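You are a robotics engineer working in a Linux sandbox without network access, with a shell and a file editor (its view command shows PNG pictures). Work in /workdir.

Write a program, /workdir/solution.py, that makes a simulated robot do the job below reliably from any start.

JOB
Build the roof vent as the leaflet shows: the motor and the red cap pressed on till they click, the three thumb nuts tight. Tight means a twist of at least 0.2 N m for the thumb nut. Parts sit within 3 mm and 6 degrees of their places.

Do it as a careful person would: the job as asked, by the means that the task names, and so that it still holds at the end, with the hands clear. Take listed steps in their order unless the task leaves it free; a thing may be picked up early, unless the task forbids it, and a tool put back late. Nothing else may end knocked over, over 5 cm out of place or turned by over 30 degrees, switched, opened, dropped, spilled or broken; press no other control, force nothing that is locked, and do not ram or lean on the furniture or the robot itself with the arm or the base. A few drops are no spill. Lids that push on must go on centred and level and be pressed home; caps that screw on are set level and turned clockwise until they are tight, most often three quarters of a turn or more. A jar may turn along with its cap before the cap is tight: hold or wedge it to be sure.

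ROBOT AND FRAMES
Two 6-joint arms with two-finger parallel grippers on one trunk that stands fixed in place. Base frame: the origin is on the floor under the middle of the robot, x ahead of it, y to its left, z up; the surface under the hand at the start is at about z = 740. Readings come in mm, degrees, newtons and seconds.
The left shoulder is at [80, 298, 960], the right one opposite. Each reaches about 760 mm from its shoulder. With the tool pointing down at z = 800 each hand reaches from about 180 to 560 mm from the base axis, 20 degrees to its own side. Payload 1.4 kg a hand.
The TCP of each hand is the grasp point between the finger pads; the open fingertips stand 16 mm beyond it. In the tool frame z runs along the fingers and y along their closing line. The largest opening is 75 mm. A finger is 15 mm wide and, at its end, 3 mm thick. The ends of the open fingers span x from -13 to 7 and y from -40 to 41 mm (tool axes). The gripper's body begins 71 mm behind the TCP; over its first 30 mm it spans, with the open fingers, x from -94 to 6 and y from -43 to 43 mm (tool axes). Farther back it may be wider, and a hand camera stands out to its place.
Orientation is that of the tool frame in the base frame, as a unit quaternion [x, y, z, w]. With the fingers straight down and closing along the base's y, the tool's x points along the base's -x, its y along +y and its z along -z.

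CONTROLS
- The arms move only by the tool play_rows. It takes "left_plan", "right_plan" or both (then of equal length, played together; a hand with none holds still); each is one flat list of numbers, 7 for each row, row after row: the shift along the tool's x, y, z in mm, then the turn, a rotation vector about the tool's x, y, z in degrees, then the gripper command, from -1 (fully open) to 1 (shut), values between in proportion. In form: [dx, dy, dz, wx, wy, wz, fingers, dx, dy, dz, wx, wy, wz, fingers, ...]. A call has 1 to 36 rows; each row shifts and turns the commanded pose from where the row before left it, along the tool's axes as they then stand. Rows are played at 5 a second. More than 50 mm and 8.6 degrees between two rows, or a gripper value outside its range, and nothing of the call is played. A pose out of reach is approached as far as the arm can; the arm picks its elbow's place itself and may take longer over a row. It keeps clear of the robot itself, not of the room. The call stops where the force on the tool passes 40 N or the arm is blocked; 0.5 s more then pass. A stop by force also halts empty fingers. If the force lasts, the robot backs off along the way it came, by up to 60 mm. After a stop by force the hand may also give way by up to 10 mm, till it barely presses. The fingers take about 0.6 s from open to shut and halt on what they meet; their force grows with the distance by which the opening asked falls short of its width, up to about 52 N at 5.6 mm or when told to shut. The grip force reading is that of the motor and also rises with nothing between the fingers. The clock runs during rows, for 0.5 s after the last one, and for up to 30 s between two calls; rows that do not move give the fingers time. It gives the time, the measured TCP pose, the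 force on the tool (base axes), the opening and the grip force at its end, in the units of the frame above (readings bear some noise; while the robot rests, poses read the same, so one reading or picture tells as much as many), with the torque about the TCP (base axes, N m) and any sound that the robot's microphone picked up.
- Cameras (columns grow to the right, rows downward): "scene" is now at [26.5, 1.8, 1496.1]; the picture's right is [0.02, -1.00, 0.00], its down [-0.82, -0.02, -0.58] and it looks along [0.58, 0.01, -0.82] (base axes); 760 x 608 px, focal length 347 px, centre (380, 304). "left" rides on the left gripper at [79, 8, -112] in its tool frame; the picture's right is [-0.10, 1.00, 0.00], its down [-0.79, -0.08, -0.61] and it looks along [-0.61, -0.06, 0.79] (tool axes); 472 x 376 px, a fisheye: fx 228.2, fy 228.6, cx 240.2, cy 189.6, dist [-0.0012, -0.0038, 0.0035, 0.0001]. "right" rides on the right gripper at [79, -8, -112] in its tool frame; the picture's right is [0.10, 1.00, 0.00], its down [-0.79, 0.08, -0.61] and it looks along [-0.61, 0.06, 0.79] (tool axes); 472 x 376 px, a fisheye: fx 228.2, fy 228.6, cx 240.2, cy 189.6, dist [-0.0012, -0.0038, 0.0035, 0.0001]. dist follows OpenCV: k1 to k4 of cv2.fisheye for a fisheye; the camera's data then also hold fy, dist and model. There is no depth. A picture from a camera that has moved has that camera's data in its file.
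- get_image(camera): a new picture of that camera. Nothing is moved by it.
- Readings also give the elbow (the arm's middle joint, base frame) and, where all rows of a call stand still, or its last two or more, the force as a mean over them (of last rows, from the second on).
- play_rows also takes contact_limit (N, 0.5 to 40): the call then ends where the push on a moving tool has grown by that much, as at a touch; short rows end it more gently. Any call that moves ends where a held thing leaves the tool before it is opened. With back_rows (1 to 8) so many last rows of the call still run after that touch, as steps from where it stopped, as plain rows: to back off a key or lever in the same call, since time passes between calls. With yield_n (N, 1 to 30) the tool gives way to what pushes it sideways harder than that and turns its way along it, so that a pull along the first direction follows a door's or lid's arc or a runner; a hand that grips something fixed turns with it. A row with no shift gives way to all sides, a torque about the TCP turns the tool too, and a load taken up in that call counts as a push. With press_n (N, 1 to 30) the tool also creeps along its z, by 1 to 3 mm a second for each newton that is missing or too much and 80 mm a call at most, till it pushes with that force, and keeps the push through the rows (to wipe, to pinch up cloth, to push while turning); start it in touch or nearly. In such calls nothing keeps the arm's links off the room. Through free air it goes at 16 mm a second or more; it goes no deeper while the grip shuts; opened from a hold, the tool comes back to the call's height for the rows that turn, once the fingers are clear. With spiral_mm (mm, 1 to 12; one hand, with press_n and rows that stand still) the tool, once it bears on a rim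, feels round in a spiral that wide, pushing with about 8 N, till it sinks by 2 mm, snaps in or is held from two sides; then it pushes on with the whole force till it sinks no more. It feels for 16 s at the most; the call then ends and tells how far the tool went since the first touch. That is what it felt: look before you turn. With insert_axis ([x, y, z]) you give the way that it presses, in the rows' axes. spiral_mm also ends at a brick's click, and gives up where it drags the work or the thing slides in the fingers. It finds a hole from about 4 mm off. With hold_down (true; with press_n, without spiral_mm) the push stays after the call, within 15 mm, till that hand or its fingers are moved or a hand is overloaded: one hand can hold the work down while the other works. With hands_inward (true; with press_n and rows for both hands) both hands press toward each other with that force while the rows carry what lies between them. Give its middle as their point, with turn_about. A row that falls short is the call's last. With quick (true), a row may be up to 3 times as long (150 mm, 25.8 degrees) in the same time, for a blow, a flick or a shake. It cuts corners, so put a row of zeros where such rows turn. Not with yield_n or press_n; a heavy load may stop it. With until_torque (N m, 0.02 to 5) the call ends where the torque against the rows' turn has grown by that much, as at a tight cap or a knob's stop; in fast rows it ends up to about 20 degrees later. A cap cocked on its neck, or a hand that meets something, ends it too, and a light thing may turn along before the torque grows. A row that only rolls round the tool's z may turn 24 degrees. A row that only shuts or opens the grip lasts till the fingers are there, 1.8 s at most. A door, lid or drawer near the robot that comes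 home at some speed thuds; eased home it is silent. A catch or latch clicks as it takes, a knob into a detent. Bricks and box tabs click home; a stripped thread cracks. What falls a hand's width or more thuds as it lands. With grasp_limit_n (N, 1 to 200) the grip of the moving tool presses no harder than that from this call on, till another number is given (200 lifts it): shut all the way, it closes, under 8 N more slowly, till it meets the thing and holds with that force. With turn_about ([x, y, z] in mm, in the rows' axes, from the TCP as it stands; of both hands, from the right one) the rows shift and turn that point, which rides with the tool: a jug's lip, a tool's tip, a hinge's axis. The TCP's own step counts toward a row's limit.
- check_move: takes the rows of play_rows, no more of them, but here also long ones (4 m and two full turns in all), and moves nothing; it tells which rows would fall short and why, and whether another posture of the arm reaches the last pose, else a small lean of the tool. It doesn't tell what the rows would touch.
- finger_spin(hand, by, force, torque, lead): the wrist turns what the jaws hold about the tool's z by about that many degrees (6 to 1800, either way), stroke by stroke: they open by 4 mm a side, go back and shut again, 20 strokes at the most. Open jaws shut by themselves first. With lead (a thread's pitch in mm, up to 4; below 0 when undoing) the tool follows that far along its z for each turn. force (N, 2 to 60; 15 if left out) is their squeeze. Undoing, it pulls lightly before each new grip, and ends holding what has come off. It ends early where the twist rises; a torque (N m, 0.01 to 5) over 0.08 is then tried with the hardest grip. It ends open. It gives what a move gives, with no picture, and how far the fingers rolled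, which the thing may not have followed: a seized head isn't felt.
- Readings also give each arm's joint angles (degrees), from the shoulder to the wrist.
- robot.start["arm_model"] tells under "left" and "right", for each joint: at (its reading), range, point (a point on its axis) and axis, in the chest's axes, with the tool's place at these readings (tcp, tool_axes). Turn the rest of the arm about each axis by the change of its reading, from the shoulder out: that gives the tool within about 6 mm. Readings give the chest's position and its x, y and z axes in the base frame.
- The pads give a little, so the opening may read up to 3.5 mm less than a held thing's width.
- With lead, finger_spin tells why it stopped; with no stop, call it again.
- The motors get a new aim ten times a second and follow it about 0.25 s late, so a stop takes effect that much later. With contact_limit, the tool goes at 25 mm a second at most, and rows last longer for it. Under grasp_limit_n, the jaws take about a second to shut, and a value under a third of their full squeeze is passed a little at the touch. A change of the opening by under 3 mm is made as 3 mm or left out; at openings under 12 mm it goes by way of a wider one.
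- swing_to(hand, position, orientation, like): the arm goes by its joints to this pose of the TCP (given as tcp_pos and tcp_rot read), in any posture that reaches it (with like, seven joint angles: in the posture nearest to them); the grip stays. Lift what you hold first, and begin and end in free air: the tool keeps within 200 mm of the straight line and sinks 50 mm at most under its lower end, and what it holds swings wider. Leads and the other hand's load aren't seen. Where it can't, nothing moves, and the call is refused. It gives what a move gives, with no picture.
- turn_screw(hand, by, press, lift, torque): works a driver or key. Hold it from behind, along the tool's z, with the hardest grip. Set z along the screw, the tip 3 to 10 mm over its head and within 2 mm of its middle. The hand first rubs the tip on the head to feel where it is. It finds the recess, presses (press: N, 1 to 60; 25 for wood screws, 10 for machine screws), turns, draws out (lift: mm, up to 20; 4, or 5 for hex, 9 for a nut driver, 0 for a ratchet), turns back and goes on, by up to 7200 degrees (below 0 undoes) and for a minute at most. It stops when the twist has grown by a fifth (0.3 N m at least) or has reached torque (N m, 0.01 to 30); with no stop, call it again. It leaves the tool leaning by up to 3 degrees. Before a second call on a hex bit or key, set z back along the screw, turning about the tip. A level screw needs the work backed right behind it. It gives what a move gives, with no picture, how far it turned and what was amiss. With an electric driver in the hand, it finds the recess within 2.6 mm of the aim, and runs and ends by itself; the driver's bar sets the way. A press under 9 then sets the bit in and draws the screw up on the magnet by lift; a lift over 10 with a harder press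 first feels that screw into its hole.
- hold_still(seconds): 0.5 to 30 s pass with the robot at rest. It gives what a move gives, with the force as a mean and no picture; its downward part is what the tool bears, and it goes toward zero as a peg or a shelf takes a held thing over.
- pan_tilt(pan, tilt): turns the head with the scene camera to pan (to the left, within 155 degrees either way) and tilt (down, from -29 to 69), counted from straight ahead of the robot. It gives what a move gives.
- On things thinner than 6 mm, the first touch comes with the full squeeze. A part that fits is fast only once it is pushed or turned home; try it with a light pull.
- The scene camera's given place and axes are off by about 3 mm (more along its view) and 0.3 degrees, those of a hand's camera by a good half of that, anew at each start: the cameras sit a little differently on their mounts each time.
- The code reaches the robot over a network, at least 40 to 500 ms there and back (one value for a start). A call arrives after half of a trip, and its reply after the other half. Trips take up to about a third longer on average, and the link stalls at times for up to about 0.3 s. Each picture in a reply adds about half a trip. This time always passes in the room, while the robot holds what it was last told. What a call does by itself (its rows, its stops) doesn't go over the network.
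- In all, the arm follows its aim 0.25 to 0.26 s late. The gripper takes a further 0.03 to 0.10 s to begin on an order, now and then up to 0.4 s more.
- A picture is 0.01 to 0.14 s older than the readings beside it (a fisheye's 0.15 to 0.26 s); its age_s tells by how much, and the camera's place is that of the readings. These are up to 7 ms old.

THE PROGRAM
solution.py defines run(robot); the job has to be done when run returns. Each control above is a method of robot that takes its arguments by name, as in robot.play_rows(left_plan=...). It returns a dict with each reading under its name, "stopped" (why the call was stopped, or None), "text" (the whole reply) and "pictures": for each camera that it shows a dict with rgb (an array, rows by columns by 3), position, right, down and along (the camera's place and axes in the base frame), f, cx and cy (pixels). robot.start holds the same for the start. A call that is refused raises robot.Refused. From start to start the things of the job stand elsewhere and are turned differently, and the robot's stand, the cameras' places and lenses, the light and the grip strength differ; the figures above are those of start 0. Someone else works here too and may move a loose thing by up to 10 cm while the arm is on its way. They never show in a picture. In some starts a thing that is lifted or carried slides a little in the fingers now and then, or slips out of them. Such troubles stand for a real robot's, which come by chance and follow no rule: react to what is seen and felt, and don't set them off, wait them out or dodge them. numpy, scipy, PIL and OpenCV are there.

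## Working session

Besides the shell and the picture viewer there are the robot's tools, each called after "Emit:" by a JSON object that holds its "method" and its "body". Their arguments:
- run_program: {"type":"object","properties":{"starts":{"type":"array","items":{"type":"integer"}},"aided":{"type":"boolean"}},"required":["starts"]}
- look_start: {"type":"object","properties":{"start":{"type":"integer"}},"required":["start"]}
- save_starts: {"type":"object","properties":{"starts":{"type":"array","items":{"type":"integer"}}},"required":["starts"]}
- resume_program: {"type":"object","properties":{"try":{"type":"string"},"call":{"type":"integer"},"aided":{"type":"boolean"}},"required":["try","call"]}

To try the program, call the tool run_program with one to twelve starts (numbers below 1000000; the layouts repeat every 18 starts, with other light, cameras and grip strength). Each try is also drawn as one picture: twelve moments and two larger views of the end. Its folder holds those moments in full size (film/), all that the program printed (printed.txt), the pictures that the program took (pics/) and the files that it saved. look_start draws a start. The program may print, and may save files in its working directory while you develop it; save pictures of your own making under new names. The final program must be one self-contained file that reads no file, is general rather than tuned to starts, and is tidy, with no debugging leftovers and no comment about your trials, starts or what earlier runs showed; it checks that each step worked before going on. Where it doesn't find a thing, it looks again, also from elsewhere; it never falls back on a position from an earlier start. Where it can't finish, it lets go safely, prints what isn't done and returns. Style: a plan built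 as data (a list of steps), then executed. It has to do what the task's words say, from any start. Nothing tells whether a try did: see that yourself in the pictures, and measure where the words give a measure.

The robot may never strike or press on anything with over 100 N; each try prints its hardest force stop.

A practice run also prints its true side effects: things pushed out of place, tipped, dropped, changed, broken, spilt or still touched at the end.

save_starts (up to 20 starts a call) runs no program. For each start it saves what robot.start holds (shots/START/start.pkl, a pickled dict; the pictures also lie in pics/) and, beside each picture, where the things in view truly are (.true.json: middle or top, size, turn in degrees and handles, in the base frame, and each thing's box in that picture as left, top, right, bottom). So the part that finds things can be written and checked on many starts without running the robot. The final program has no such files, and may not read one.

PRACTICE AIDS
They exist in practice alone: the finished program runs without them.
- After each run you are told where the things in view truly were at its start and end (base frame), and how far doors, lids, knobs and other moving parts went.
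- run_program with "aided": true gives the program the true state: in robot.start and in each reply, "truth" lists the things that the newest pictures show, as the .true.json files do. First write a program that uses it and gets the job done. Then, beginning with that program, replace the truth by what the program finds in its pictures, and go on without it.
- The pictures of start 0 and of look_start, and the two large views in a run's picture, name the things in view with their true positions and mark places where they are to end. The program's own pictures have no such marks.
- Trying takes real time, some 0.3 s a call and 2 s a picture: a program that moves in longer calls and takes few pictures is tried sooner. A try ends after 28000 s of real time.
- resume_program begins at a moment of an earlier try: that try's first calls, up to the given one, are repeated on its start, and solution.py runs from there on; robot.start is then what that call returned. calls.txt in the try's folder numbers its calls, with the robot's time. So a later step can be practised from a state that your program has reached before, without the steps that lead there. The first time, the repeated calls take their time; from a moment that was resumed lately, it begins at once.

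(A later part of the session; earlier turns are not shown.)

```bash
cd /workdir; cat src/e_arm.py
```

```text
# ---------------------------------------------------------------- arms

class Arm:
    """One arm: its readings, its calibration, its hand and camera, and its moves.

    Joint angles q are always as read; poses are the true ones, as far as the calibration knows.
    """
    # Spread of the calibration's terms: joint offsets, sag, gearing, slack, then shifts of shoulder and tool.
    SLACK = np.array([.12, .1, .12, .15, .25, .25])
    SPREAD = np.r_[.4, [1.7] * 5, 1, 1, 1, [.15] * 6, SLACK, 7, 7, 7, 1, 1, 1]
    STIFFNESS = np.radians([80, 80, 80, 10, 10, 10]) * 1000   # N mm per degree
    FRICTION = np.array([[.5, .44, 1.15, 1.5, .9, .92], [.62, .44, 1.3, 1.8, 1.12, 1.02]])   # degrees, forward and back
    DRAG = np.array([0, 0, 0, .44, .44, .44])   # rows by which the wrist trails the arm
    PULSE_START = np.array([1.2, 1.55, 1.5, 1.25, 1.45, 1.3])
    PULSE_GAIN = np.array([.45, .85, .8, .55, .5, .5])
    PULSE_NOISE = np.array([.07, .12, .14, .12, .08, .08])

    def __init__(self, robot, name, pair):
        self.robot, self.name, self.pair, self.side = robot, name, pair, 1 if name == 'left' else -1
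        self.chain = Chain(self.side)
        self.terms, self.covariance = np.zeros(len(self.SPREAD)), np.diag(self.SPREAD ** 2)
        self.extra_lead, self.extra_kick = np.zeros((2, 6)), np.zeros((2, 6))
        self.hand = Node(PALM)
        self.fingers = [Node(shape, parent=self.hand) for shape in FINGERS.values()]
        self.q, self.opening, self.held, self.adrift, self.clicked = None, 75.0, None, False, False
        self.read(robot.start)
        self.aim = p, R = self.chain.fk(self.q)
        picture = robot.start['pictures'][name]
        self.camera = Camera(None, (picture['position'] - p) @ R, R.T @ axes_of(picture), self.hand)

    # ---- readings and calibration

    def read(self, reply):
        self.readings = {key: reply[f'{self.name}_{key}'] for key in ('tcp_pos', 'tcp_rot', 'joint angles', 'finger_gap')}
        get = lambda key: np.array(self.readings[key], float)
        q = np.delete(get('joint angles'), 2)
        p, R = self.chain.fk(q)
        miss = np.r_[get('tcp_pos') - p, rotvec(Rotation.from_quat(get('tcp_rot')).as_matrix() @ R.T)]
        J = self.chain.jacobian(q)
        q = q + np.linalg.solve(J.T @ J + 3 * np.eye(6), J.T @ miss)
        if self.q is not None:
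            keep = np.ones(len(self.terms))
            keep[15:21] = np.exp(-abs(q - self.q) / 4 - .02)
            self.terms = self.terms * keep
            self.covariance = self.covariance * np.outer(keep, keep) + np.diag((1 - keep ** 2) * self.SPREAD ** 2)
        self.q, self.gap = q, float(get('finger_gap'))
        self.hand.put(*self.pose(q))
        for finger, side in zip(self.fingers, FINGERS):
            finger.p = np.array([0, side * self.gap / 2, 0])

    def joint_errors(self, q):
        """What each of the calibration's joint terms adds to each joint's angle."""
        p, R = self.chain.fk(q)
        load = self.chain.jacobian(q, p - 110 * R[:, 2])[2] / [1, 7.5, 4.5, 1.5, 1, 1]
        return np.hstack([np.eye(6), np.diag(load)[:, 1:4], np.diag(q - [20, 40, 75, 40, 90, 0]) / 30, np.eye(6)])

    def pose(self, q):
        p, R = self.chain.fk(q + self.joint_errors(q) @ self.terms[:21])
        return p + self.terms[21:24] + R @ self.terms[24:], R

    def solve(self, p, R):
        """Joint angles for a pose, or None."""
        q = true = self.chain.ik(p - self.terms[21:24] - R @ self.terms[24:], R)
        for _ in range(0 if true is None else 2):
            q = true - self.joint_errors(q) @ self.terms[:21]
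        return q

    def room(self, p, R):
        return self.chain.room(self.solve(p, R))

    def sensitivity(self):
        errors = self.joint_errors(self.q)
        shifts = np.vstack([np.hstack([EYE3, self.hand.R]), np.zeros((3, 6))])
        return np.hstack([self.chain.jacobian(self.q + errors @ self.terms[:21]) @ errors, shifts])

    def doubt(self):
        """The ways in which the hand's pose may be off."""
        H = self.sensitivity()
        return np.linalg.cholesky(H @ self.covariance @ H.T)

    def learn(self, spread):
        """Updates the calibration (a Kalman filter) so that it gives the pose to which the hand was just fitted."""
        H = self.sensitivity()
        before = H @ self.covariance @ H.T
        gain = self.covariance @ H.T @ np.linalg.inv(before)
        self.covariance = self.covariance + gain @ (spread - before) @ gain.T
        for _ in range(3):
            p, R = self.pose(self.q)
            self.terms = self.terms + gain @ np.r_[self.hand.p - p, rotvec(self.hand.R @ R.T)]

    def picture(self):
        return View(self.robot.get_image(camera=self.name)['pictures'][self.name], self.camera)

    # ---- moves

    def strain(self, q, force):
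        """How far the joints' commands must lie beyond them for the tool to push with this force."""
        return np.degrees(force @ self.chain.jacobian(q)[:3]) / self.STIFFNESS

    def lead(self, q, way):
        """How far the commands must run ahead of the joints, against friction, to move them this way."""
        p, R = self.chain.fk(q)
        friction = self.FRICTION + self.extra_lead
        friction[:, 1] -= self.chain.jacobian(q, p - 110 * R[:, 2])[2, 1] * np.array([.143, .235])
        return np.clip(way, -1, 1) * np.where(way > 0, *friction)

    def play(self, commands, openings=None, touch=False, **options):
        """Commands these joint angles (and finger gaps), one row each, or more where a row would be too long.

        Tells why the rows were stopped, if they were; unless a touch is expected, that is trouble.
        """
        if self.adrift:
            self.settle()
        rows, limit, stopped = [], 3 if options.get('quick') else 1, None
        load = 0 if self.held is None else self.held.kind.weight
        for q, opening in zip(commands, [self.opening] * len(commands) if openings is None else openings):
            (p0, R0), (p1, R1) = self.aim, self.chain.fk(q + self.strain(q, load * UP))
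            turn = rotvec(R0.T @ R1)
            n = int(max(norm(p1 - p0) / 48, norm(turn) / 8.4) / limit) + 1
            rows += [[*(p1 - p0) @ R0 @ rot(turn * k / n) / n, *turn / n, 1 - opening / 37.5] for k in range(n)]
            self.aim, self.opening = (p1, R1), opening
        while rows and not stopped:
            self.adrift = True
            reply = self.robot.play_rows(**{f'{self.name}_plan': np.ravel(rows[:36]).tolist()}, **options)
            stopped, rows = reply['stopped'] or ('out of reach' if 'out of reach' in reply['text'] else None), rows[36:]
            self.adrift, self.clicked = bool(stopped), self.clicked or 'snap' in (reply.get('heard') or '')
            for arm in self.pair:
                arm.read(reply)
        if self.held is not None and self.gap < max(self.held.kind.width - 8, .6):
            part, self.held = self.held, None
            part.attach(None)
            raise Lost(f'the {part.kind.name} slipped out of the fingers')
        if stopped and not touch:
            raise Trouble(f'the {self.name} arm was stopped ({stopped})')
        return stopped

    def settle(self):
        """Makes the present pose the commanded one, after rows that were stopped or fell short."""
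        self.aim = self.chain.fk(self.q)
        with contextlib.suppress(self.robot.Refused):
            self.read(self.robot.swing_to(hand=self.name, position=self.readings['tcp_pos'],
                                          orientation=self.readings['tcp_rot'], like=self.readings['joint angles']))
            self.adrift = False

    def course(self, waypoints, step):
        """Joint angles along the waypoints, at most step apart at the TCP, slowing down toward the end."""
        qs = np.array([self.q, *waypoints])
        lengths = [max(norm(move[:3]), 6 * norm(move[3:]), 4 * abs(b - a).max(), 1e-6)
                   for a, b in zip(qs, qs[1:]) for move in [self.chain.jacobian((a + b) / 2) @ (b - a)]]
        marks, left = np.r_[0, np.cumsum(lengths)], [0.0]
        while left[-1] < marks[-1]:
            left.append(left[-1] + min(step, 5 + .6 * left[-1], 10 + .5 * max(marks[-1] - left[-1], 0)))
        at = marks[-1] * (1 - np.array(left[::-1]) / left[-1])
        return np.stack([np.interp(at, marks, column) for column in qs.T], 1)

    def chase(self, qs, press=0):
        """Commands that take the joints from the first of these angles through the others, a row each."""
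        steps = np.diff(qs, axis=0)
        way = np.sign(steps) * (np.ptp(qs, axis=0) > .25)
        speeds = (np.vstack([0 * steps[:1], steps]) + np.vstack([steps, 0 * steps[:1]])) / 2
        return [q + self.lead(q, w) + self.DRAG * speed + self.strain(q, -press * UP)
                for q, w, speed in zip(qs, [.8 * way[0], *way], speeds)] + [qs[-1] + self.lead(qs[-1], way[-1])]

    def move(self, waypoints, step=40, opening=None, touch=False):
        """Goes through joint waypoints, and learns from where it ends how far the commands must lead."""
        qs = self.course(waypoints, step)
        way, commands = np.sign(qs[-1] - qs[-2]), self.chase(qs) + [qs[-1]]
        self.play(commands, None if opening is None else [opening] * len(commands), touch)
        if not touch:
            short = (qs[-1] - self.q) * way
            telling = (abs(qs[-1] - qs[max(len(qs) - 5, 0)]) > 1.5) & (abs(short) < 1.2)
            self.extra_lead[(way < 0).astype(int), range(6)] += .2 * short * telling
            self.extra_lead = self.extra_lead.clip(-.4 * self.FRICTION.max(0) - .2, .8)

    def path(self, poses):
        qs = [self.solve(p, R) for p, R in poses]
        if min(map(self.chain.room, qs)) < -1:
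            raise Trouble(f'the {self.name} arm cannot reach there')
        return qs

    def line(self, p, R, start=None):
        """Joint waypoints along the straight line to a pose."""
        p0, R0 = start or self.hand.pose()
        turn = rotvec(R @ R0.T)
        n = int(max(norm(p - p0) / 20, norm(turn) / 6)) + 1
        return self.path((p0 + (p - p0) * k / n, rot(turn * k / n) @ R0) for k in range(1, n + 1))

    def go(self, p, R, step=15, **options):
        self.move(self.line(p, R), step, **options)

    def lift(self, height, touch=False):
        self.go(self.hand.p + height * UP, self.hand.R, 9, touch=touch)

    def pulse(self, change):
        """Jogs the joints by about so much: a short kick past their friction, then back to rest."""
        q, back = self.q, (change < 0).astype(int)
        kick = self.PULSE_START * self.lead(q, np.sign(change)) + np.sign(change) * self.extra_kick[back, range(6)] + change / self.PULSE_GAIN
        self.play([q + kick, q + change], quick=True)
        short = (q + change - self.q) * np.sign(change)
        self.extra_kick[back, range(6)] += .6 * np.clip(short, -.5, .5) + .12 * (short > .8 * abs(change))
        self.extra_kick = self.extra_kick.clip(-.8, 1.2)

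    def trim(self, p, R, at=None, tolerance=1.0, weights=(1, 1, .6, .6, .6, .3), tries=8):
        """Jogs the hand to a pose, judged at a point that rides with it; tells whether it got within the tolerance."""
        at, weights = self.hand.local(self.hand.p if at is None else at), np.array(weights)
        for left in range(tries, -1, -1):
            point = self.hand.world(at)
            miss = weights * np.r_[p + R @ at - point, rotvec(R @ self.hand.R.T)]
            if norm(miss) < tolerance or not left:
                return norm(miss) < tolerance
            J = weights[:, None] * self.chain.jacobian(self.q, self.chain.fk(self.q)[0] + point - self.hand.p)
            plans = []
            for used in np.array(list(itertools.product((0, 1), repeat=6))[1:]):
                change = np.linalg.solve((J * used).T @ (J * used) + .3 * np.eye(6), (J * used).T @ miss)
                noise = norm(J * used * (self.PULSE_NOISE + .15 * abs(change)))
                plans.append((np.hypot(norm(miss - J @ change), noise), change))
            change = min(plans, key=lambda plan: plan[0])[1]
            self.pulse(change / max(1, abs(change).max() / 1.5))

    def dip(self, depth):
        """Lowers the hand (or lifts it) by the shoulder alone, which keeps the other joints where they are."""
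        change = np.eye(6)[1] * depth / -self.chain.jacobian(self.q)[2, 1]
        lead = self.q + self.lead(self.q, np.sign(change))
        self.play([lead + k * change for k in (0, .25, .5, .75, 1, 1)] + [self.q + change], touch=True)

    def drift(self):
        """How far the hand moves to the side for each millimetre of a dip."""
        way = self.chain.jacobian(self.q)[:3, 1]
        return way / -way[2] + UP

    def push(self, force):
        """Presses straight down with about this force, and eases off."""
        strain = self.strain(self.q, -force * UP)
        strain[3:] = strain[3:].clip(-5, 5)
        strain += self.lead(self.q, np.eye(6)[1])
        self.play([self.q + k * strain for k in (.3, .55, .8, 1, 1, 1, .5, 0)], touch=True)

    def wiggle(self, force=3):
        """Presses down lightly while a growing push to the side goes round, so that a held part finds its hole."""
        lead = self.q + self.lead(self.q, np.eye(6)[1])
        pushes = [(1.5 + k / 8.5) * flat(60 * k) - force * min(1, (k + 1) / 4) * UP for k in range(18)]
        self.play([lead + self.strain(self.q, push) for push in (0 * UP, *pushes, -force * UP, -force * UP)], touch=True)

    def jaws(self, opening, squeeze=200, rows=3):
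        """Opens or shuts the fingers, with the arm at ease."""
        self.play([self.q] * rows, [opening] * rows, touch=True, grasp_limit_n=squeeze)
```

```bash
cd /workdir; cat src/f_bench.py
```

```text
# ---------------------------------------------------------------- what is known of the bench

LOOSE = (4, 4, 0, 0, 0, 3)
STANDING = (.7, .7, .3, .5, .5, 0)
GIVE = (1, 1, 2.5, .5, .5, .5)
WHOLE_TABLE = grid((160, 160), (480, 160), 0) + [590, 0, TABLE]
ELBOW_ROOM = 75
OPEN_HAND = cKDTree(hand_points(75))


class Bench:
    """The things on the table and the two arms: finds, measures and gets about."""

    def __init__(self, robot):
        self.robot = robot
        self.arms = []
        self.arms += [Arm(robot, name, self.arms) for name in ('left', 'right')]
        self.left, self.right = self.arms
        self.vent, self.board = Node(VENT.shape, kind=VENT), Node(BOARD.shape, kind=BOARD)
        self.parts = {name: Node(kind.shape, at, parent=self.board, kind=kind) for name, (kind, at) in ON_BOARD.items()}
        self.parts |= {name: Node(kind.shape, kind=kind) for name, kind in ON_TABLE.items()}
        self.head = Camera()

    def things(self):
        return [self.vent, self.board, *self.parts.values()]

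    def loose(self):
        """The things that stand on the table by themselves."""
        return [thing for thing in self.things()[1:] if thing.parent is None]

    def scene(self):
        return self.things() + [node for arm in self.arms for node in (arm.hand, *arm.fingers)]

    def riders(self, thing):
        return [other for other in self.things() if other.rides_on(thing)]

    def other(self, arm):
        return self.right if arm is self.left else self.left

    # ---- getting about

    def clearance(self, p, R, gap, ignore=()):
        """How far a hand at this pose keeps from the table and from the things."""
        X = hand_points(gap) @ R.T + p
        near = [thing for thing in self.things() if thing not in ignore and norm((thing.pose()[0] - p)[:2]) < thing.kind.radius + 220]
        return min([X[:, 2].min() - TABLE] + [thing.shape.distance(thing.local(X)) for thing in near])

    def aloft(self, arm, p, R):
        """Joint angles for a pose raised till the hand and its load pass over everything; it leans more if it must."""
        load = [] if arm.held is None else [arm.held.shape.vertices @ arm.held.R.T + arm.held.p]
        X = np.vstack([hand_points(75), *load])
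        cruise = max(thing.pose()[0][2] + thing.kind.height for thing in self.riders(self.vent)) + 28
        for extra in range(0, 40, 3):
            turned = R @ rot([0, -extra, 0])
            q = arm.solve(np.r_[p[:2], max(p[2], cruise - (X @ turned[2]).min())], turned)
            if arm.chain.room(q) > 3:
                return q
        raise Trouble(f'the {arm.name} arm cannot reach there')

    def route(self, arm, p, R):
        """Joint waypoints up, across and down to a pose; the arm swings where it is least stretched."""
        if norm((p - arm.hand.p)[:2]) < 25 and norm(rotvec(R @ arm.hand.R.T)) < 12:
            return arm.line(p, R)
        up, over = self.aloft(arm, *arm.hand.pose()), self.aloft(arm, p, R)
        shares = [.2, *[.7] * 5] if over[2] > up[2] else [.8, *[.3] * 5]
        return arm.line(*arm.pose(up)) + [up + shares * (over - up), over] + arm.line(p, R, arm.pose(over))

    def crowded(self, arm, route):
        """Whether this route takes the hand too near the other one."""
        gaps = [self.apart(arm.pose(q), self.other(arm).hand.pose()) for q in arm.course(route, 30)]
        return min(gaps) < min(gaps[0] - 5, ELBOW_ROOM - 10)

    def travel(self, arm, p, R, opening=None):
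        """Takes a hand to a pose; the other hand, if idle and in the way, is parked first."""
        route, other = self.route(arm, p, R), self.other(arm)
        if other.held is None and norm(p - self.berth(arm)) > 1 and self.crowded(arm, route):
            self.park(other)
        arm.move(route, opening=opening)

    @staticmethod
    def apart(one, other):
        """How far apart two hands at these poses are, up to 100 mm."""
        X = (hand_points(75) @ one[1].T + one[0] - other[0]) @ other[1]
        return min(OPEN_HAND.query(X, distance_upper_bound=100)[0].min(), 100)

    @staticmethod
    def berth(arm):
        return np.array([240, 450 * arm.side, 1000])

    def park(self, arm):
        if norm(self.berth(arm) - arm.hand.p) > 30:
            self.travel(arm, self.berth(arm), leaning(20 * arm.side, 0))

    # ---- finding things

    def lookouts(self):
        """Views of the whole table: from the head, with the arms out of the way, and then from each hand."""
        for arm in self.arms:
            self.park(arm)
        for pan, tilt in ((5, 52), (20, 44)):
            self.robot.pan_tilt(pan=pan, tilt=tilt)
            picture = self.robot.get_image(camera='scene')['pictures']['scene']
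            self.head.put(picture['position'], axes_of(picture))
            yield View(picture, self.head)
        for arm in self.arms:
            self.travel(arm, np.array([520, 240 * arm.side, 1000]), leaning(0, 20), 75)
            yield arm.picture()
            self.park(arm)

    def footing(self, thing, X):
        """The height at which a thing would stand at each of these places, and whether it is free to stand there."""
        free = abs(self.vent.local(X)[:, :2]).max(1) > (0 if thing is self.vent else 110)
        if thing.kind is None or thing.kind.radius > 40:
            return X[:, 2], free
        for other in self.things():
            if other.kind is thing.kind and other is not thing:
                free &= norm((X - other.pose()[0])[:, :2], axis=1) > 2 * thing.kind.radius
        return TABLE + BOARD.height * (abs(self.board.local(X)[:, :2]) < [103, 52]).all(1), free

    def rank(self, view, thing, starts, reach, step, blur):
        """Tries the thing round each start (place, yaw); gives the best (score, place, yaw) of each, best first."""
        bodies, shifts, hits = self.riders(thing) or [thing], grid((reach, step), (reach, step), 0, 0, 0, 0), []
        scene = bodies + [finger for arm in self.arms if view.node is arm.camera for finger in arm.fingers]
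        for p, yaw in starts:
            thing.p, thing.R = p, rot_z(yaw)
            level, free = self.footing(thing, p + shifts[:, :3])
            shifts[:, 2] = level - p[2]
            scores = np.where(free, sweep(view, bodies, scene, p, shifts, blur, 2 * blur), -1)
            hits.append((scores.max(), p + shifts[scores.argmax(), :3], yaw))
        return sorted(hits, key=lambda hit: -hit[0])

    def locate(self, view, thing, centres):
        """Sets the thing to its likeliest place within 80 mm of the centres, and tells how well that is borne out.

        The board looks much like the table, so it is found by way of a nut that stands on it.
        """
        period = thing.kind.period or 1
        if thing is self.board:
            spots = [nut.p for nut in self.riders(thing) if nut.kind is NUT]
            seeds = self.rank(view, Node(NUT.shape), [(centre + BOARD.height * UP, 0) for centre in centres], 80, 5, 1.5)[:2]
            starts = [(p - rot_z(yaw) @ spot, yaw) for _, p, _ in seeds for spot in spots for yaw in range(0, 360, 8)]
            starts.append((np.r_[thing.p[:2], TABLE], heading(thing.R[:, 0])))
        else:
            yaws, coarse = (-16, 0, 16) if 1 < period < 60 else (0,), (8, 2.5) if thing.kind.radius > 40 else (4, 1.2)
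            seeds = self.rank(view, thing, itertools.product(centres, yaws), 80, *coarse)[:3]
            starts = [(p, yaw) for _, p, _ in seeds for yaw in np.arange(-(period // 2), period / 2, 4)]
        best = self.rank(view, thing, starts, 8, 2.5, 1.5)[:3]
        score, thing.p, yaw = self.rank(view, thing, [(p, yaw + turn) for _, p, yaw in best for turn in (-4, -2, 0, 2, 4)], 6, 1.5, 1)[0]
        thing.R = rot_z(yaw)
        Fit([view], self.riders(thing), self.riders(thing), {thing: LOOSE}, (2, 1.5))
        if thing is self.vent:
            view.balance(thing.world(ring(88, FLANGE)))
        return score

    def find(self, things, *areas):
        """Finds these things in these areas or anywhere on the table, from one lookout after another."""
        for view in self.lookouts():
            for centres in (*areas, WHOLE_TABLE):
                things = [thing for thing in things if self.locate(view, thing, centres) < .5 * thing.kind.clarity]
                if not things:
                    return
        raise Lost(f'the {things[0].kind.name} is nowhere to be seen')

    def search(self, part):
        """Finds a lost part again: on the board, which may have been moved, or by itself."""
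        around = lambda thing: box((-70, 70), (-70, 70), (TABLE,)) + thing.pose()[0] * [1, 1, 0]
        place = part.p if part.parent is self.board else None
        if place is not None:
            self.find([self.board], around(self.board))
        part.attach(None)
        self.find([part], around(part))
        if place is not None and norm((self.board.local(part.p) - place)[:2]) < 10:
            part.parent, part.p, part.R = self.board, place, EYE3

    # ---- measuring with the hand cameras

    def measure(self, views, free, guesses=({},), touching=None, reaches=(6, 4, 2.5, 1.5, 1.5)):
        """Fits the hands that took these views, and the free things, to them and to the vent.

        A guess gives nodes the poses to start from; a later guess counts only if it fits clearly
        better than the first. What a touching hand shows is not learnt: the arm gives under load.
        """
        arms = [arm for arm in self.arms if any(view.node is arm.camera for view in views)]
        bodies = [thing for thing in self.things() if any(thing.rides_on(node) for node in (self.vent, *free))]
        origins = {arm.hand: arm.pose(arm.q) for arm in arms if arm is not touching}
        free = free | {arm.hand: np.hstack([arm.doubt(), np.diag(GIVE)]) if arm is touching else arm.doubt() for arm in arms}
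        first, fits = {node: (node.p, node.R) for node in free}, []
        for guess in guesses:
            for node, pose in (first | guess).items():
                node.p, node.R = pose
            fits.append(Fit(views, bodies, self.scene(), free, reaches, origins))
        fit = max(fits, key=lambda fit: fit.merit + 4 * (fit is fits[0]))
        for node, pose in fit.poses.items():
            node.p, node.R = pose
        for arm in arms:
            if arm is not touching:
                arm.learn(fit.spread[arm.hand])
        return fit

    def calibrate(self, arm):
        """Learns where the camera sits on the hand, and where the hand truly is, from views of the vent."""
        for k, (az, lean, back, height) in enumerate(((-30, 35, 70, 190), (-60, 50, 110, 165), (-5, 45, 60, 165))):
            az *= arm.side
            self.travel(arm, self.vent.p - back * flat(az) + height * UP, leaning(az, lean))
            view = arm.picture()
            if k == 0:
                Fit([view], arm.fingers, [arm.hand, *arm.fingers], {arm.camera: (2, 2, 2, .15, .15, .15)}, (8, 6, 4, 3, 2, 1.5))
                for blur, reach, step in ((3.5, 8, 1), (2, 1.5, .5)):
                    eye, axes = arm.camera.pose()
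                    guesses = grid(0, 0, 0, (reach, step), (reach, step), (min(reach, 6), 2 * step))
                    guesses[:, 3:] = guesses[:, 3:] @ axes.T
                    turn = rot(-guesses[sweep(view, self.things(), self.scene(), eye, guesses, blur, 9).argmax(), 3:])
                    arm.hand.put(eye + turn @ (arm.hand.p - eye), turn @ arm.hand.R)
            if self.measure([view], {}, reaches=(8, 6, 4, 3, 2, 1.5, 1.5)).share[self.vent] < .5:
                raise Trouble(f'the {arm.name} camera does not find the vent')
            if k == 0:
                view.balance(self.vent.world(ring(88, FLANGE)))

    def prepare(self):
        self.find([self.vent, *self.loose()])
        self.calibrate(self.right)
        self.park(self.right)
        self.calibrate(self.left)

    def spot(self, arm, part, reach, least):
        """Measures a part that stands under the hand, within reach of its place; it is lost if too little of it shows."""
        view, thing = arm.picture(), self.board if part.parent is self.board else part
        free, guesses = {part: STANDING}, [{}]
        if thing.parent is None:
            pose, yaw = thing.pose(), heading(thing.R[:, 0])
            _, p, _ = self.rank(view, thing, [(thing.p, yaw)], reach, 2.5, 2)[0]
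            turns = grid((thing.kind.period % 360 / 2, 2))[:, 0] if thing is not self.board else range(-6, 7, 2)
            _, p, yaw = self.rank(view, thing, [(p, yaw + turn) for turn in turns], 3, 1.5, 1.2)[0]
            thing.p, thing.R = pose
            free[thing], guesses = LOOSE, [{}, {thing: (p, rot_z(yaw))}]
        if self.measure([view], free, guesses).share[part] < least * part.kind.clarity:
            raise Lost(f'the {part.kind.name} is not where it was')
```

```bash
cd /workdir; cat src/g_skills.py src/h_plan.py
```

```text
# ---------------------------------------------------------------- handling the parts

IN_HAND = (1.5, .8, 1.5, 1.5, 3, 1.5)
PITCH = 1.0
TIGHT = .22     # N m


@dataclass
class Grip:
    """How a hand stands to an upright part: its heading and lean, and to which side the part's axis lies."""
    az: float
    lean: float
    side: int = 1

    def pose(self, kind, foot):
        offset = kind.grip * UP - kind.ahead * flat(self.az) - self.side * kind.aside * flat(self.az + 90)
        return foot + offset, leaning(self.az, self.lean)


def upright(axis):
    """The least turn that sets this axis upright."""
    return rot(unit(np.cross(axis, UP)) * np.degrees(np.arccos(np.clip(axis[2], -1, 1))))


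def facing(R):
    """The heading of a tool with these axes."""
    return heading(R[:, 1]) - 90


class Fitter(Bench):
    """Picks parts up, brings them to their seats and makes them fast."""

    def __init__(self, robot):
        super().__init__(robot)
        self.source = None      # where the held part was taken from, and at which heading of the hand
        self.goal = None        # the grip with which it goes to its seat

    def place(self, step, height):
        return self.vent.world([*step.axis[:2], height])

    def offset(self, step):
        """How far the step's part is beside its axis, and the height of its foot."""
        foot = self.vent.local(self.parts[step.part].pose()[0])
        return norm(foot[:2] - step.axis[:2]), foot[2]

    def height(self, step):
        return self.offset(step)[1]

    def entered(self, step):
        aside, height = self.offset(step)
        return aside < 3.5 and height < step.mouth - step.entry

    def holder(self):
        return next((arm for arm in self.arms if arm.held is not None), None)

    # ---- choosing grips

    def merit(self, arm, part, foot, grip, rise, gap):
        """How well a grip suits a part whose foot is at this place, and up to rise above it."""
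        p, R = grip.pose(part.kind, foot)
        qs = [arm.solve(p + height * UP, R) for height in (0, rise)]
        room = min(map(arm.chain.room, qs))
        if room < 3:
            return -99
        clear = self.clearance(p, R, gap, [part])
        return min(room, 12) + 3 * min(clear, 4) + .5 * min(clear, 14) - .06 * abs(qs[0][4] - 90)

    def choose_stroke(self, arm, step):
        """The grips between which the hand can turn a nut farthest."""
        nut, foot, runs = self.parts[step.part], self.place(step, step.seat), []
        natural = heading(foot - arm.chain.points[0])
        for lean in (36, 40, 44, 48, 50, 52):
            def free(grip):
                p, R = grip.pose(NUT, foot)
                return min(arm.room(p, R), arm.room(p + 6 * UP, R)) > 3 and self.clearance(p, R, 40, [nut]) > 1.5
            grips = [Grip(natural + turn, lean) for turn in range(48, -49, -3)]
            runs += [list(run) for fits, run in itertools.groupby(grips, free) if fits]
        run = max(runs, key=lambda run: len(run) - .1 * abs(run[0].lean - 45), default=[])
        if len(run) < 5:
            raise Trouble('the hand has no room to turn the nut')
        return run[0], run[-1]

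    def choose_grips(self, arm, step):
        """The grips at the part's place and at its seat, which share one lean."""
        part, seat, options = self.parts[step.part], self.place(step, step.seat), []
        kind, natural = part.kind, heading(seat - arm.chain.points[0])
        rate = lambda grip: (self.merit(arm, part, seat, grip, step.mouth - step.seat + 15, kind.width + 12), grip)
        first, last = self.choose_stroke(arm, step) if kind is NUT else (None, None)
        for lean, side in itertools.product([first.lean] if first else range(22, 65, 3), (1, -1) if kind.aside else (1,)):
            grips = [Grip(heading(part.pose()[0] - arm.chain.points[0]) + turn, lean, side) for turn in range(-48, 49, 12)]
            picks = [(self.merit(arm, part, part.pose()[0], grip, 40, kind.width + 22), grip) for grip in grips]
            if kind is DOME:
                turn = heading(self.vent.R[:, 0]) - heading(part.pose()[1][:, 0])
                pairs = [(pick, rate(Grip(natural + wrap(pick[1].az + turn - natural, kind.period), lean))) for pick in picks]
            elif kind is NUT:
                pairs = itertools.product(picks, [(20, Grip(min(first.az - 16, last.az + 56), lean))])
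            else:
                pairs = itertools.product(picks, [rate(Grip(natural + turn, lean, side)) for turn in range(-48, 49, 12)])
            options += [(min(a[0], b[0]) + .3 * max(a[0], b[0]) - .12 * abs(lean - 35), a[1], b[1]) for a, b in pairs]
        score, at_place, at_seat = max(options, key=lambda option: option[0])
        if score < -20:
            raise Trouble(f'no grip reaches both the {kind.name} and its seat')
        return at_place, at_seat

    def hand_for(self, step):
        """The arm on whose side the part is."""
        return self.left if self.vent.local(self.parts[step.part].pose()[0])[1] > -100 else self.right

    # ---- picking up and letting go

    def fetch(self, step):
        arm, part = self.hand_for(step), self.parts[step.part]
        kind = part.kind
        grip, self.goal = self.choose_grips(arm, step)
        p, R = grip.pose(kind, part.pose()[0])
        self.travel(arm, *arm.pose(self.aloft(arm, p - 25 * flat(grip.az), R)), 75)
        self.spot(arm, part, 40, .55)
        grip, self.goal = self.choose_grips(arm, step)
        for back, height, opening in ((10, 30, 75), (0, 3, kind.width + 26)):
            p, R = grip.pose(kind, part.pose()[0])
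            arm.go(p + height * UP - back * flat(grip.az), R, 25 if back else 15, opening=opening)
            self.spot(arm, part, 12, .3)
        arm.trim(*grip.pose(kind, part.pose()[0]), tolerance=1.5)
        arm.jaws(0, kind.squeeze, 7)
        if not kind.pinched(arm.gap):
            arm.jaws(kind.width + 26)
            raise Lost(f'the jaws missed the {kind.name}')
        self.source = part.pose()[0], part.parent, grip.az
        part.attach(arm.hand)
        arm.held = part
        if not kind.aside:
            part.p[1] = 0       # the jaws centre it
        arm.lift(25)
        return arm

    def release(self, arm, parent):
        part, arm.held = arm.held, None
        part.attach(parent)
        arm.jaws(part.kind.width + 12)
        if part.kind is not NUT:
            arm.lift(35)

    def put_back(self, arm):
        """Sets the held part down where it was taken from."""
        foot, parent, az = self.source
        self.travel(arm, *self.bringing(arm, foot + 12 * UP, wrap(az - facing(arm.hand.R))))
        arm.trim(*self.bringing(arm, foot + 10 * UP), arm.held.pose()[0])
        arm.lift(-12, touch=True)
        self.release(arm, parent)

    # ---- bringing a part to its seat

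    def watch(self, arm, step):
        """Brings the other hand's camera to look from the side at the spot where a hand will set its part."""
        watcher, az, target, options = self.other(arm), facing(arm.hand.R), self.place(step, step.mouth + 10), []
        poses = [self.bringing(arm, self.place(step, height)) for height in (step.seat, step.mouth, step.mouth + 25)]
        offsets = [(stud - target) * [1, 1, 0] for stud in self.vent.world(STUDS)]
        best_turn = 60 if arm.held.kind is NUT else 90
        for turn, lean, distance in itertools.product(range(48, 137, 8), (35, 45), range(130, 260, 15)):
            way = flat(az + turn * arm.side)
            p, R = target - distance * way + 75 * UP, leaning(az + turn * arm.side, lean)
            room = watcher.room(p, R)
            if room > 3:
                open_view = min([28] + [abs(np.cross(way, d)[2]) for d in offsets if d @ way < -20])
                options.append((min(room, 10) - .12 * abs(turn - best_turn) + .3 * open_view - .1 * distance + .1 * lean, p, R))
        for _, p, R in sorted(options, key=lambda option: -option[0]):
            if all(self.apart(pose, (p, R)) > ELBOW_ROOM for pose in poses) and self.clearance(p, R, 75) > 15:
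                with contextlib.suppress(Trouble):
                    route = self.route(watcher, p, R)
                    if not self.crowded(watcher, route):
                        break
        else:
            raise Trouble('the other hand finds no place to look from')
        watcher.move(route, opening=75)

    def bringing(self, arm, foot, spin=0):
        """The hand's pose that has the held part upright with its foot at this place, turned by spin."""
        p, R = arm.held.pose()
        turn = rot_z(spin) @ upright(R[:, 2])
        return foot + turn @ (arm.hand.p - p), turn @ arm.hand.R

    def sight(self, arm, touching=False):
        """Measures the held part against the vent with both hands' cameras.

        It may have slid in the fingers; and where it touches, the hand is higher than it reads.
        """
        part, (p, R) = arm.held, arm.hand.pose()
        views, guesses = [arm.picture(), self.other(arm).picture()], [{}]
        if touching:
            guesses += [{arm.hand: (p + give * UP, R)} for give in (3, 6)]
        else:
            slides = grid((12, 2), 0, (12, 2), 0, (15, 5), 0)
            sizes = norm(slides * [1, 1, 1, .4, .4, .4], axis=1)
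            moves = np.hstack([slides[:, :3] @ R.T, slides[:, 3:] @ R.T])
            scores = sum(sweep(view, [part], self.scene(), p, moves, 1.5, 5) for view in views) - .005 * sizes
            if scores.max() > scores[sizes < 3].max() + .05:
                slide = slides[scores.argmax()]
                guesses.append({part: (rot(slide[3:]) @ part.p + slide[:3], rot(slide[3:]) @ part.R)})
        return self.measure(views, {part: IN_HAND}, guesses, arm if touching else None).share[part] > .3 * part.kind.clarity

    def present(self, arm, step):
        """Carries the held part to just over its place, with the other hand looking on."""
        over = self.place(step, max(step.mouth + 18, 72))
        self.travel(arm, *self.bringing(arm, over, wrap(self.goal.az - facing(arm.hand.R))))
        self.watch(arm, step)
        if not self.sight(arm):
            raise Trouble(f'the {arm.held.kind.name} does not show in the fingers')

    def align(self, arm, foot, tolerance=1.2):
        """Sets the held part upright with its foot at this place, looking again after each correction."""
        part = arm.held
        for _ in range(4):
            keyed = part.kind is DOME
            spin = wrap(heading(self.vent.R[:, 0]) - heading(part.pose()[1][:, 0]), part.kind.period) if keyed else 0
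            p, R = self.bringing(arm, foot, spin)
            if norm(p - arm.hand.p) > 12 or norm(rotvec(R @ arm.hand.R.T)) > 5:
                arm.go(p + 3 * UP, R)
            arm.trim(p, R, part.pose()[0], tolerance, (1, 1, .4, .6, .6, 1.3 if keyed else .2))
            before = part.pose()[0]
            self.sight(arm)
            if norm((part.pose()[0] - before)[:2]) < tolerance and norm((part.pose()[0] - foot)[:2]) < 1.5 * tolerance:
                break

    def enter(self, arm, step):
        """Gets the held part's foot past the mouth of its place; if it will not go in, tries a little to each side."""
        for ahead, aside in ((0, 0), (0, 0), (2, 0), (-2, 0), (0, 2), (0, -2)):
            shift = rot_z(facing(arm.hand.R)) @ [ahead, aside, 0]
            self.align(arm, self.place(step, step.mouth + 3) - 3 * arm.drift() + shift)
            arm.dip(self.height(step) - step.mouth + 3)
            arm.wiggle()
            if self.sight(arm, touching=True) and self.entered(step):
                return
            arm.lift(step.mouth + 7 - self.height(step), touch=True)
        raise Trouble(f'the {arm.held.kind.name} does not go in')

    def lower(self, arm, step):
        arm.lift(step.seat - 2 - self.height(step), touch=True)
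        if self.height(step) > step.seat + 4:
            arm.wiggle(4)

    # ---- the ways of making a part fast

    def slide(self, arm, step):
        """Takes the part as far down as the fingers have room; it slides the rest of the way by itself."""
        arm.lift(step.seat + 7 - self.height(step), touch=True)

    def rest(self, arm, step):
        self.lower(arm, step)
        arm.push(4)

    def snap(self, arm, step):
        arm.clicked = False
        self.lower(arm, step)
        for force in (12, 17, 22):
            if not arm.clicked:
                arm.push(force)
        if not arm.clicked:
            arm.play([arm.q] * 3, touch=True, press_n=28, insert_axis=(-UP @ arm.hand.R).tolist())
        if not arm.clicked:
            raise Trouble(f'the {arm.held.kind.name} does not click')

    def thread(self, arm, step):
        foot, (p, R) = arm.held.pose()[0], arm.hand.pose()
        angle = wrap(self.choose_stroke(arm, step)[1].az - facing(R))
        turns = [rot_z(share * angle) for share in np.linspace(0, 1, 16)[1:]]
        qs = arm.course(arm.path((foot + turn @ (p - foot), turn @ R) for turn in turns), 20)
        arm.play(arm.chase(qs, 3), touch=True)

    def inspect(self, arm, step):
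        """Looks with both hands' cameras whether the part is on its axis, and how high."""
        part, views = self.parts[step.part], [arm.picture(), self.other(arm).picture()]
        height = step.mouth - 2.5 if step.fastening == 'thread' else step.seat + .5
        part.p, part.R = np.array([*step.axis[:2], height]), upright(part.R[:, 2]) @ part.R
        span = (step.mouth - step.seat) / 2
        moves = grid(0, 0, (span + 3, 1.5), 0, 0, (part.kind.period / 2 * (part.kind is WHEEL), 4)) + (step.seat + span - height) * np.eye(6)[2]
        best = moves[sum(sweep(view, [part], self.scene(), part.pose()[0], moves, 1.3, 5) for view in views).argmax()]
        fit = self.measure(views, {part: (1, 1, 1.5, 1.5, 1.5, 2)}, [{}, {part: (part.p + best[:3], rot(best[3:]) @ part.R)}])
        if fit.share[part] < .4 * part.kind.clarity or self.offset(step)[0] > 4:
            raise Lost(f'the {part.kind.name} does not show at its seat')
        if step.fastening != 'thread' and self.height(step) > step.seat + 3.5:
            raise Trouble(f'the {part.kind.name} is not home')

    def install(self, step):
        arm = self.holder() or self.fetch(step)
        if not self.entered(step):
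            self.present(arm, step)
            self.enter(arm, step)
        getattr(self, step.fastening)(arm, step)
        self.release(arm, self.vent)
        self.inspect(arm, step)

    # ---- screwing a nut down

    def round_nut(self, arm, nut, start, end, lean):
        """Joint angles that take the hand round the nut from one heading to another, a row each."""
        n = int(abs(end - start) / 7.5) + 1
        shares = np.r_[0, (np.arange(n) + .5) / n, 1]
        return np.array(arm.path(Grip(start + (end - start) * share, lean).pose(NUT, nut.pose()[0]) for share in shares))

    def swing_round(self, arm, nut, grip):
        """Takes the open hand round the nut to a grip, and measures the nut's height from there unless the knob hides it."""
        qs = self.round_nut(arm, nut, facing(arm.hand.R), grip.az, grip.lean)
        arm.play([arm.q, *arm.chase(qs), qs[-1]], [NUT.width + 12] * (len(qs) + 3))
        fit = self.measure([arm.picture()], {nut: (0, 0, .7, 0, 0, 0)})
        if fit.count[nut] > 15 and fit.share[nut] < .2:
            raise Lost('the nut does not show on its stud')

    def screw_down(self, step):
        """Turns the nut, stroke by stroke, till it is down and twice in a row stops the hand with the twist asked for."""
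        nut, arm = self.parts[step.part], self.hand_for(step)
        first, last = self.choose_stroke(arm, step)
        self.park(self.other(arm))
        if norm(arm.hand.p - nut.pose()[0]) > 30:
            self.travel(arm, *last.pose(NUT, nut.pose()[0]), NUT.width + 12)
        nut.p, nut.R = np.array([*step.axis[:2], nut.p[2]]), EYE3
        drop, due, stops = PITCH * (first.az - last.az) / 360, nut.p[2], 0
        while stops < 2:
            if due < step.seat - 4:
                raise Trouble('the nut does not come tight')
            self.swing_round(arm, nut, first)
            arm.trim(*first.pose(NUT, nut.pose()[0]), tolerance=3, weights=(.8, .8, 1, .3, .3, .1), tries=3)
            forth = arm.chase(self.round_nut(arm, nut, first.az, last.az, first.lean), 1)
            shut = NUT.width - 5.2 - 1.5 * (due < step.seat - 1.5)
            stopped = arm.play([arm.q, *forth], [shut] * (len(forth) + 1), touch=True, until_torque=TIGHT)
            stops = stops + 1 if 'torque' in (stopped or '') and nut.p[2] < step.seat + 2 else 0
            due, nut.p[2] = due - drop, max(nut.p[2] - drop, step.seat)
        self.swing_round(arm, nut, Grip(last.az + 12, last.lean))
        if nut.p[2] > step.seat + 1.5:
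            raise Trouble('the nut binds before it is down')
        arm.lift(25)

    # ---- whole steps

    def recover(self, step, trouble):
        """Gets ready for another go at a step."""
        arm = self.holder()
        if arm is None:
            for arm in self.arms:
                if arm.opening < 60 and arm.gap < 60:
                    arm.jaws(min(arm.gap + 16, 75))
            if isinstance(trouble, Lost):
                self.search(self.parts[step.part])

    def carry_out(self, step):
        """Does a step; after a mishap it sets things right and tries again, a few times."""
        part, mishap = self.parts[step.part], None
        for _ in range(4):
            try:
                if mishap:
                    print(f'{step.part}: {mishap}; trying again')
                    self.recover(step, mishap)
                if not (step.fastening == 'thread' and part.parent is self.vent and self.entered(step)):
                    self.install(step)
                if step.fastening == 'thread':
                    self.screw_down(step)
                return
            except (Trouble, self.robot.Refused) as trouble:
                mishap = trouble
        raise mishap

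    def withdraw(self):
        """Sets down what is still held, and takes the hands away."""
        for arm in sorted(self.arms, key=lambda arm: arm.held is not None):
            with contextlib.suppress(Trouble, self.robot.Refused):
                if arm.held is not None:
                    self.put_back(arm)
            with contextlib.suppress(Trouble, self.robot.Refused):
                if arm.held is None:
                    arm.jaws(max(arm.opening, min(arm.gap + 12, 75)))
                    self.park(arm)


# ---------------------------------------------------------------- the plan

@dataclass(eq=False)
class Step:
    """Which part goes where on the vent base, and how it is made fast. Heights are its foot's, over the table."""
    part: str
    axis: np.ndarray
    mouth: float            # where it first meets what takes it
    seat: float             # where it is home
    fastening: str          # 'rest', 'slide', 'snap' or 'thread'
    entry: float = 3.5      # how far below the mouth it has surely gone in


def build_plan():
    middle = np.zeros(3)
    return [Step('motor', middle, HOLDER_TOP, 14.5, 'snap'),
            Step('wheel', middle, SHAFT_TOP, 61.5, 'rest'),
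            Step('cap', middle, SHAFT_TOP, 85.5, 'snap'),
            Step('screen', middle, COLLAR_TOP, 55, 'rest'),
            *[Step(f'sleeve {k}', stud, STUD_TOP, 55, 'slide') for k, stud in enumerate(STUDS)],
            Step('dome', middle, STUD_TOP - 22, 85.3, 'rest'),
            *[Step(f'nut {k}', stud, STUD_TOP + 2, 110.3, 'thread', entry=1.4) for k, stud in enumerate(STUDS)]]


def run(robot):
    fitter, plan = Fitter(robot), build_plan()
    try:
        fitter.prepare()
        while plan:
            fitter.carry_out(plan[0])
            plan.pop(0)
        print('The roof vent is built.')
    except (Trouble, robot.Refused) as trouble:
        print(f'Stopped: {trouble}. Not done: {", ".join(step.part for step in plan)}.')
    fitter.withdraw()
```

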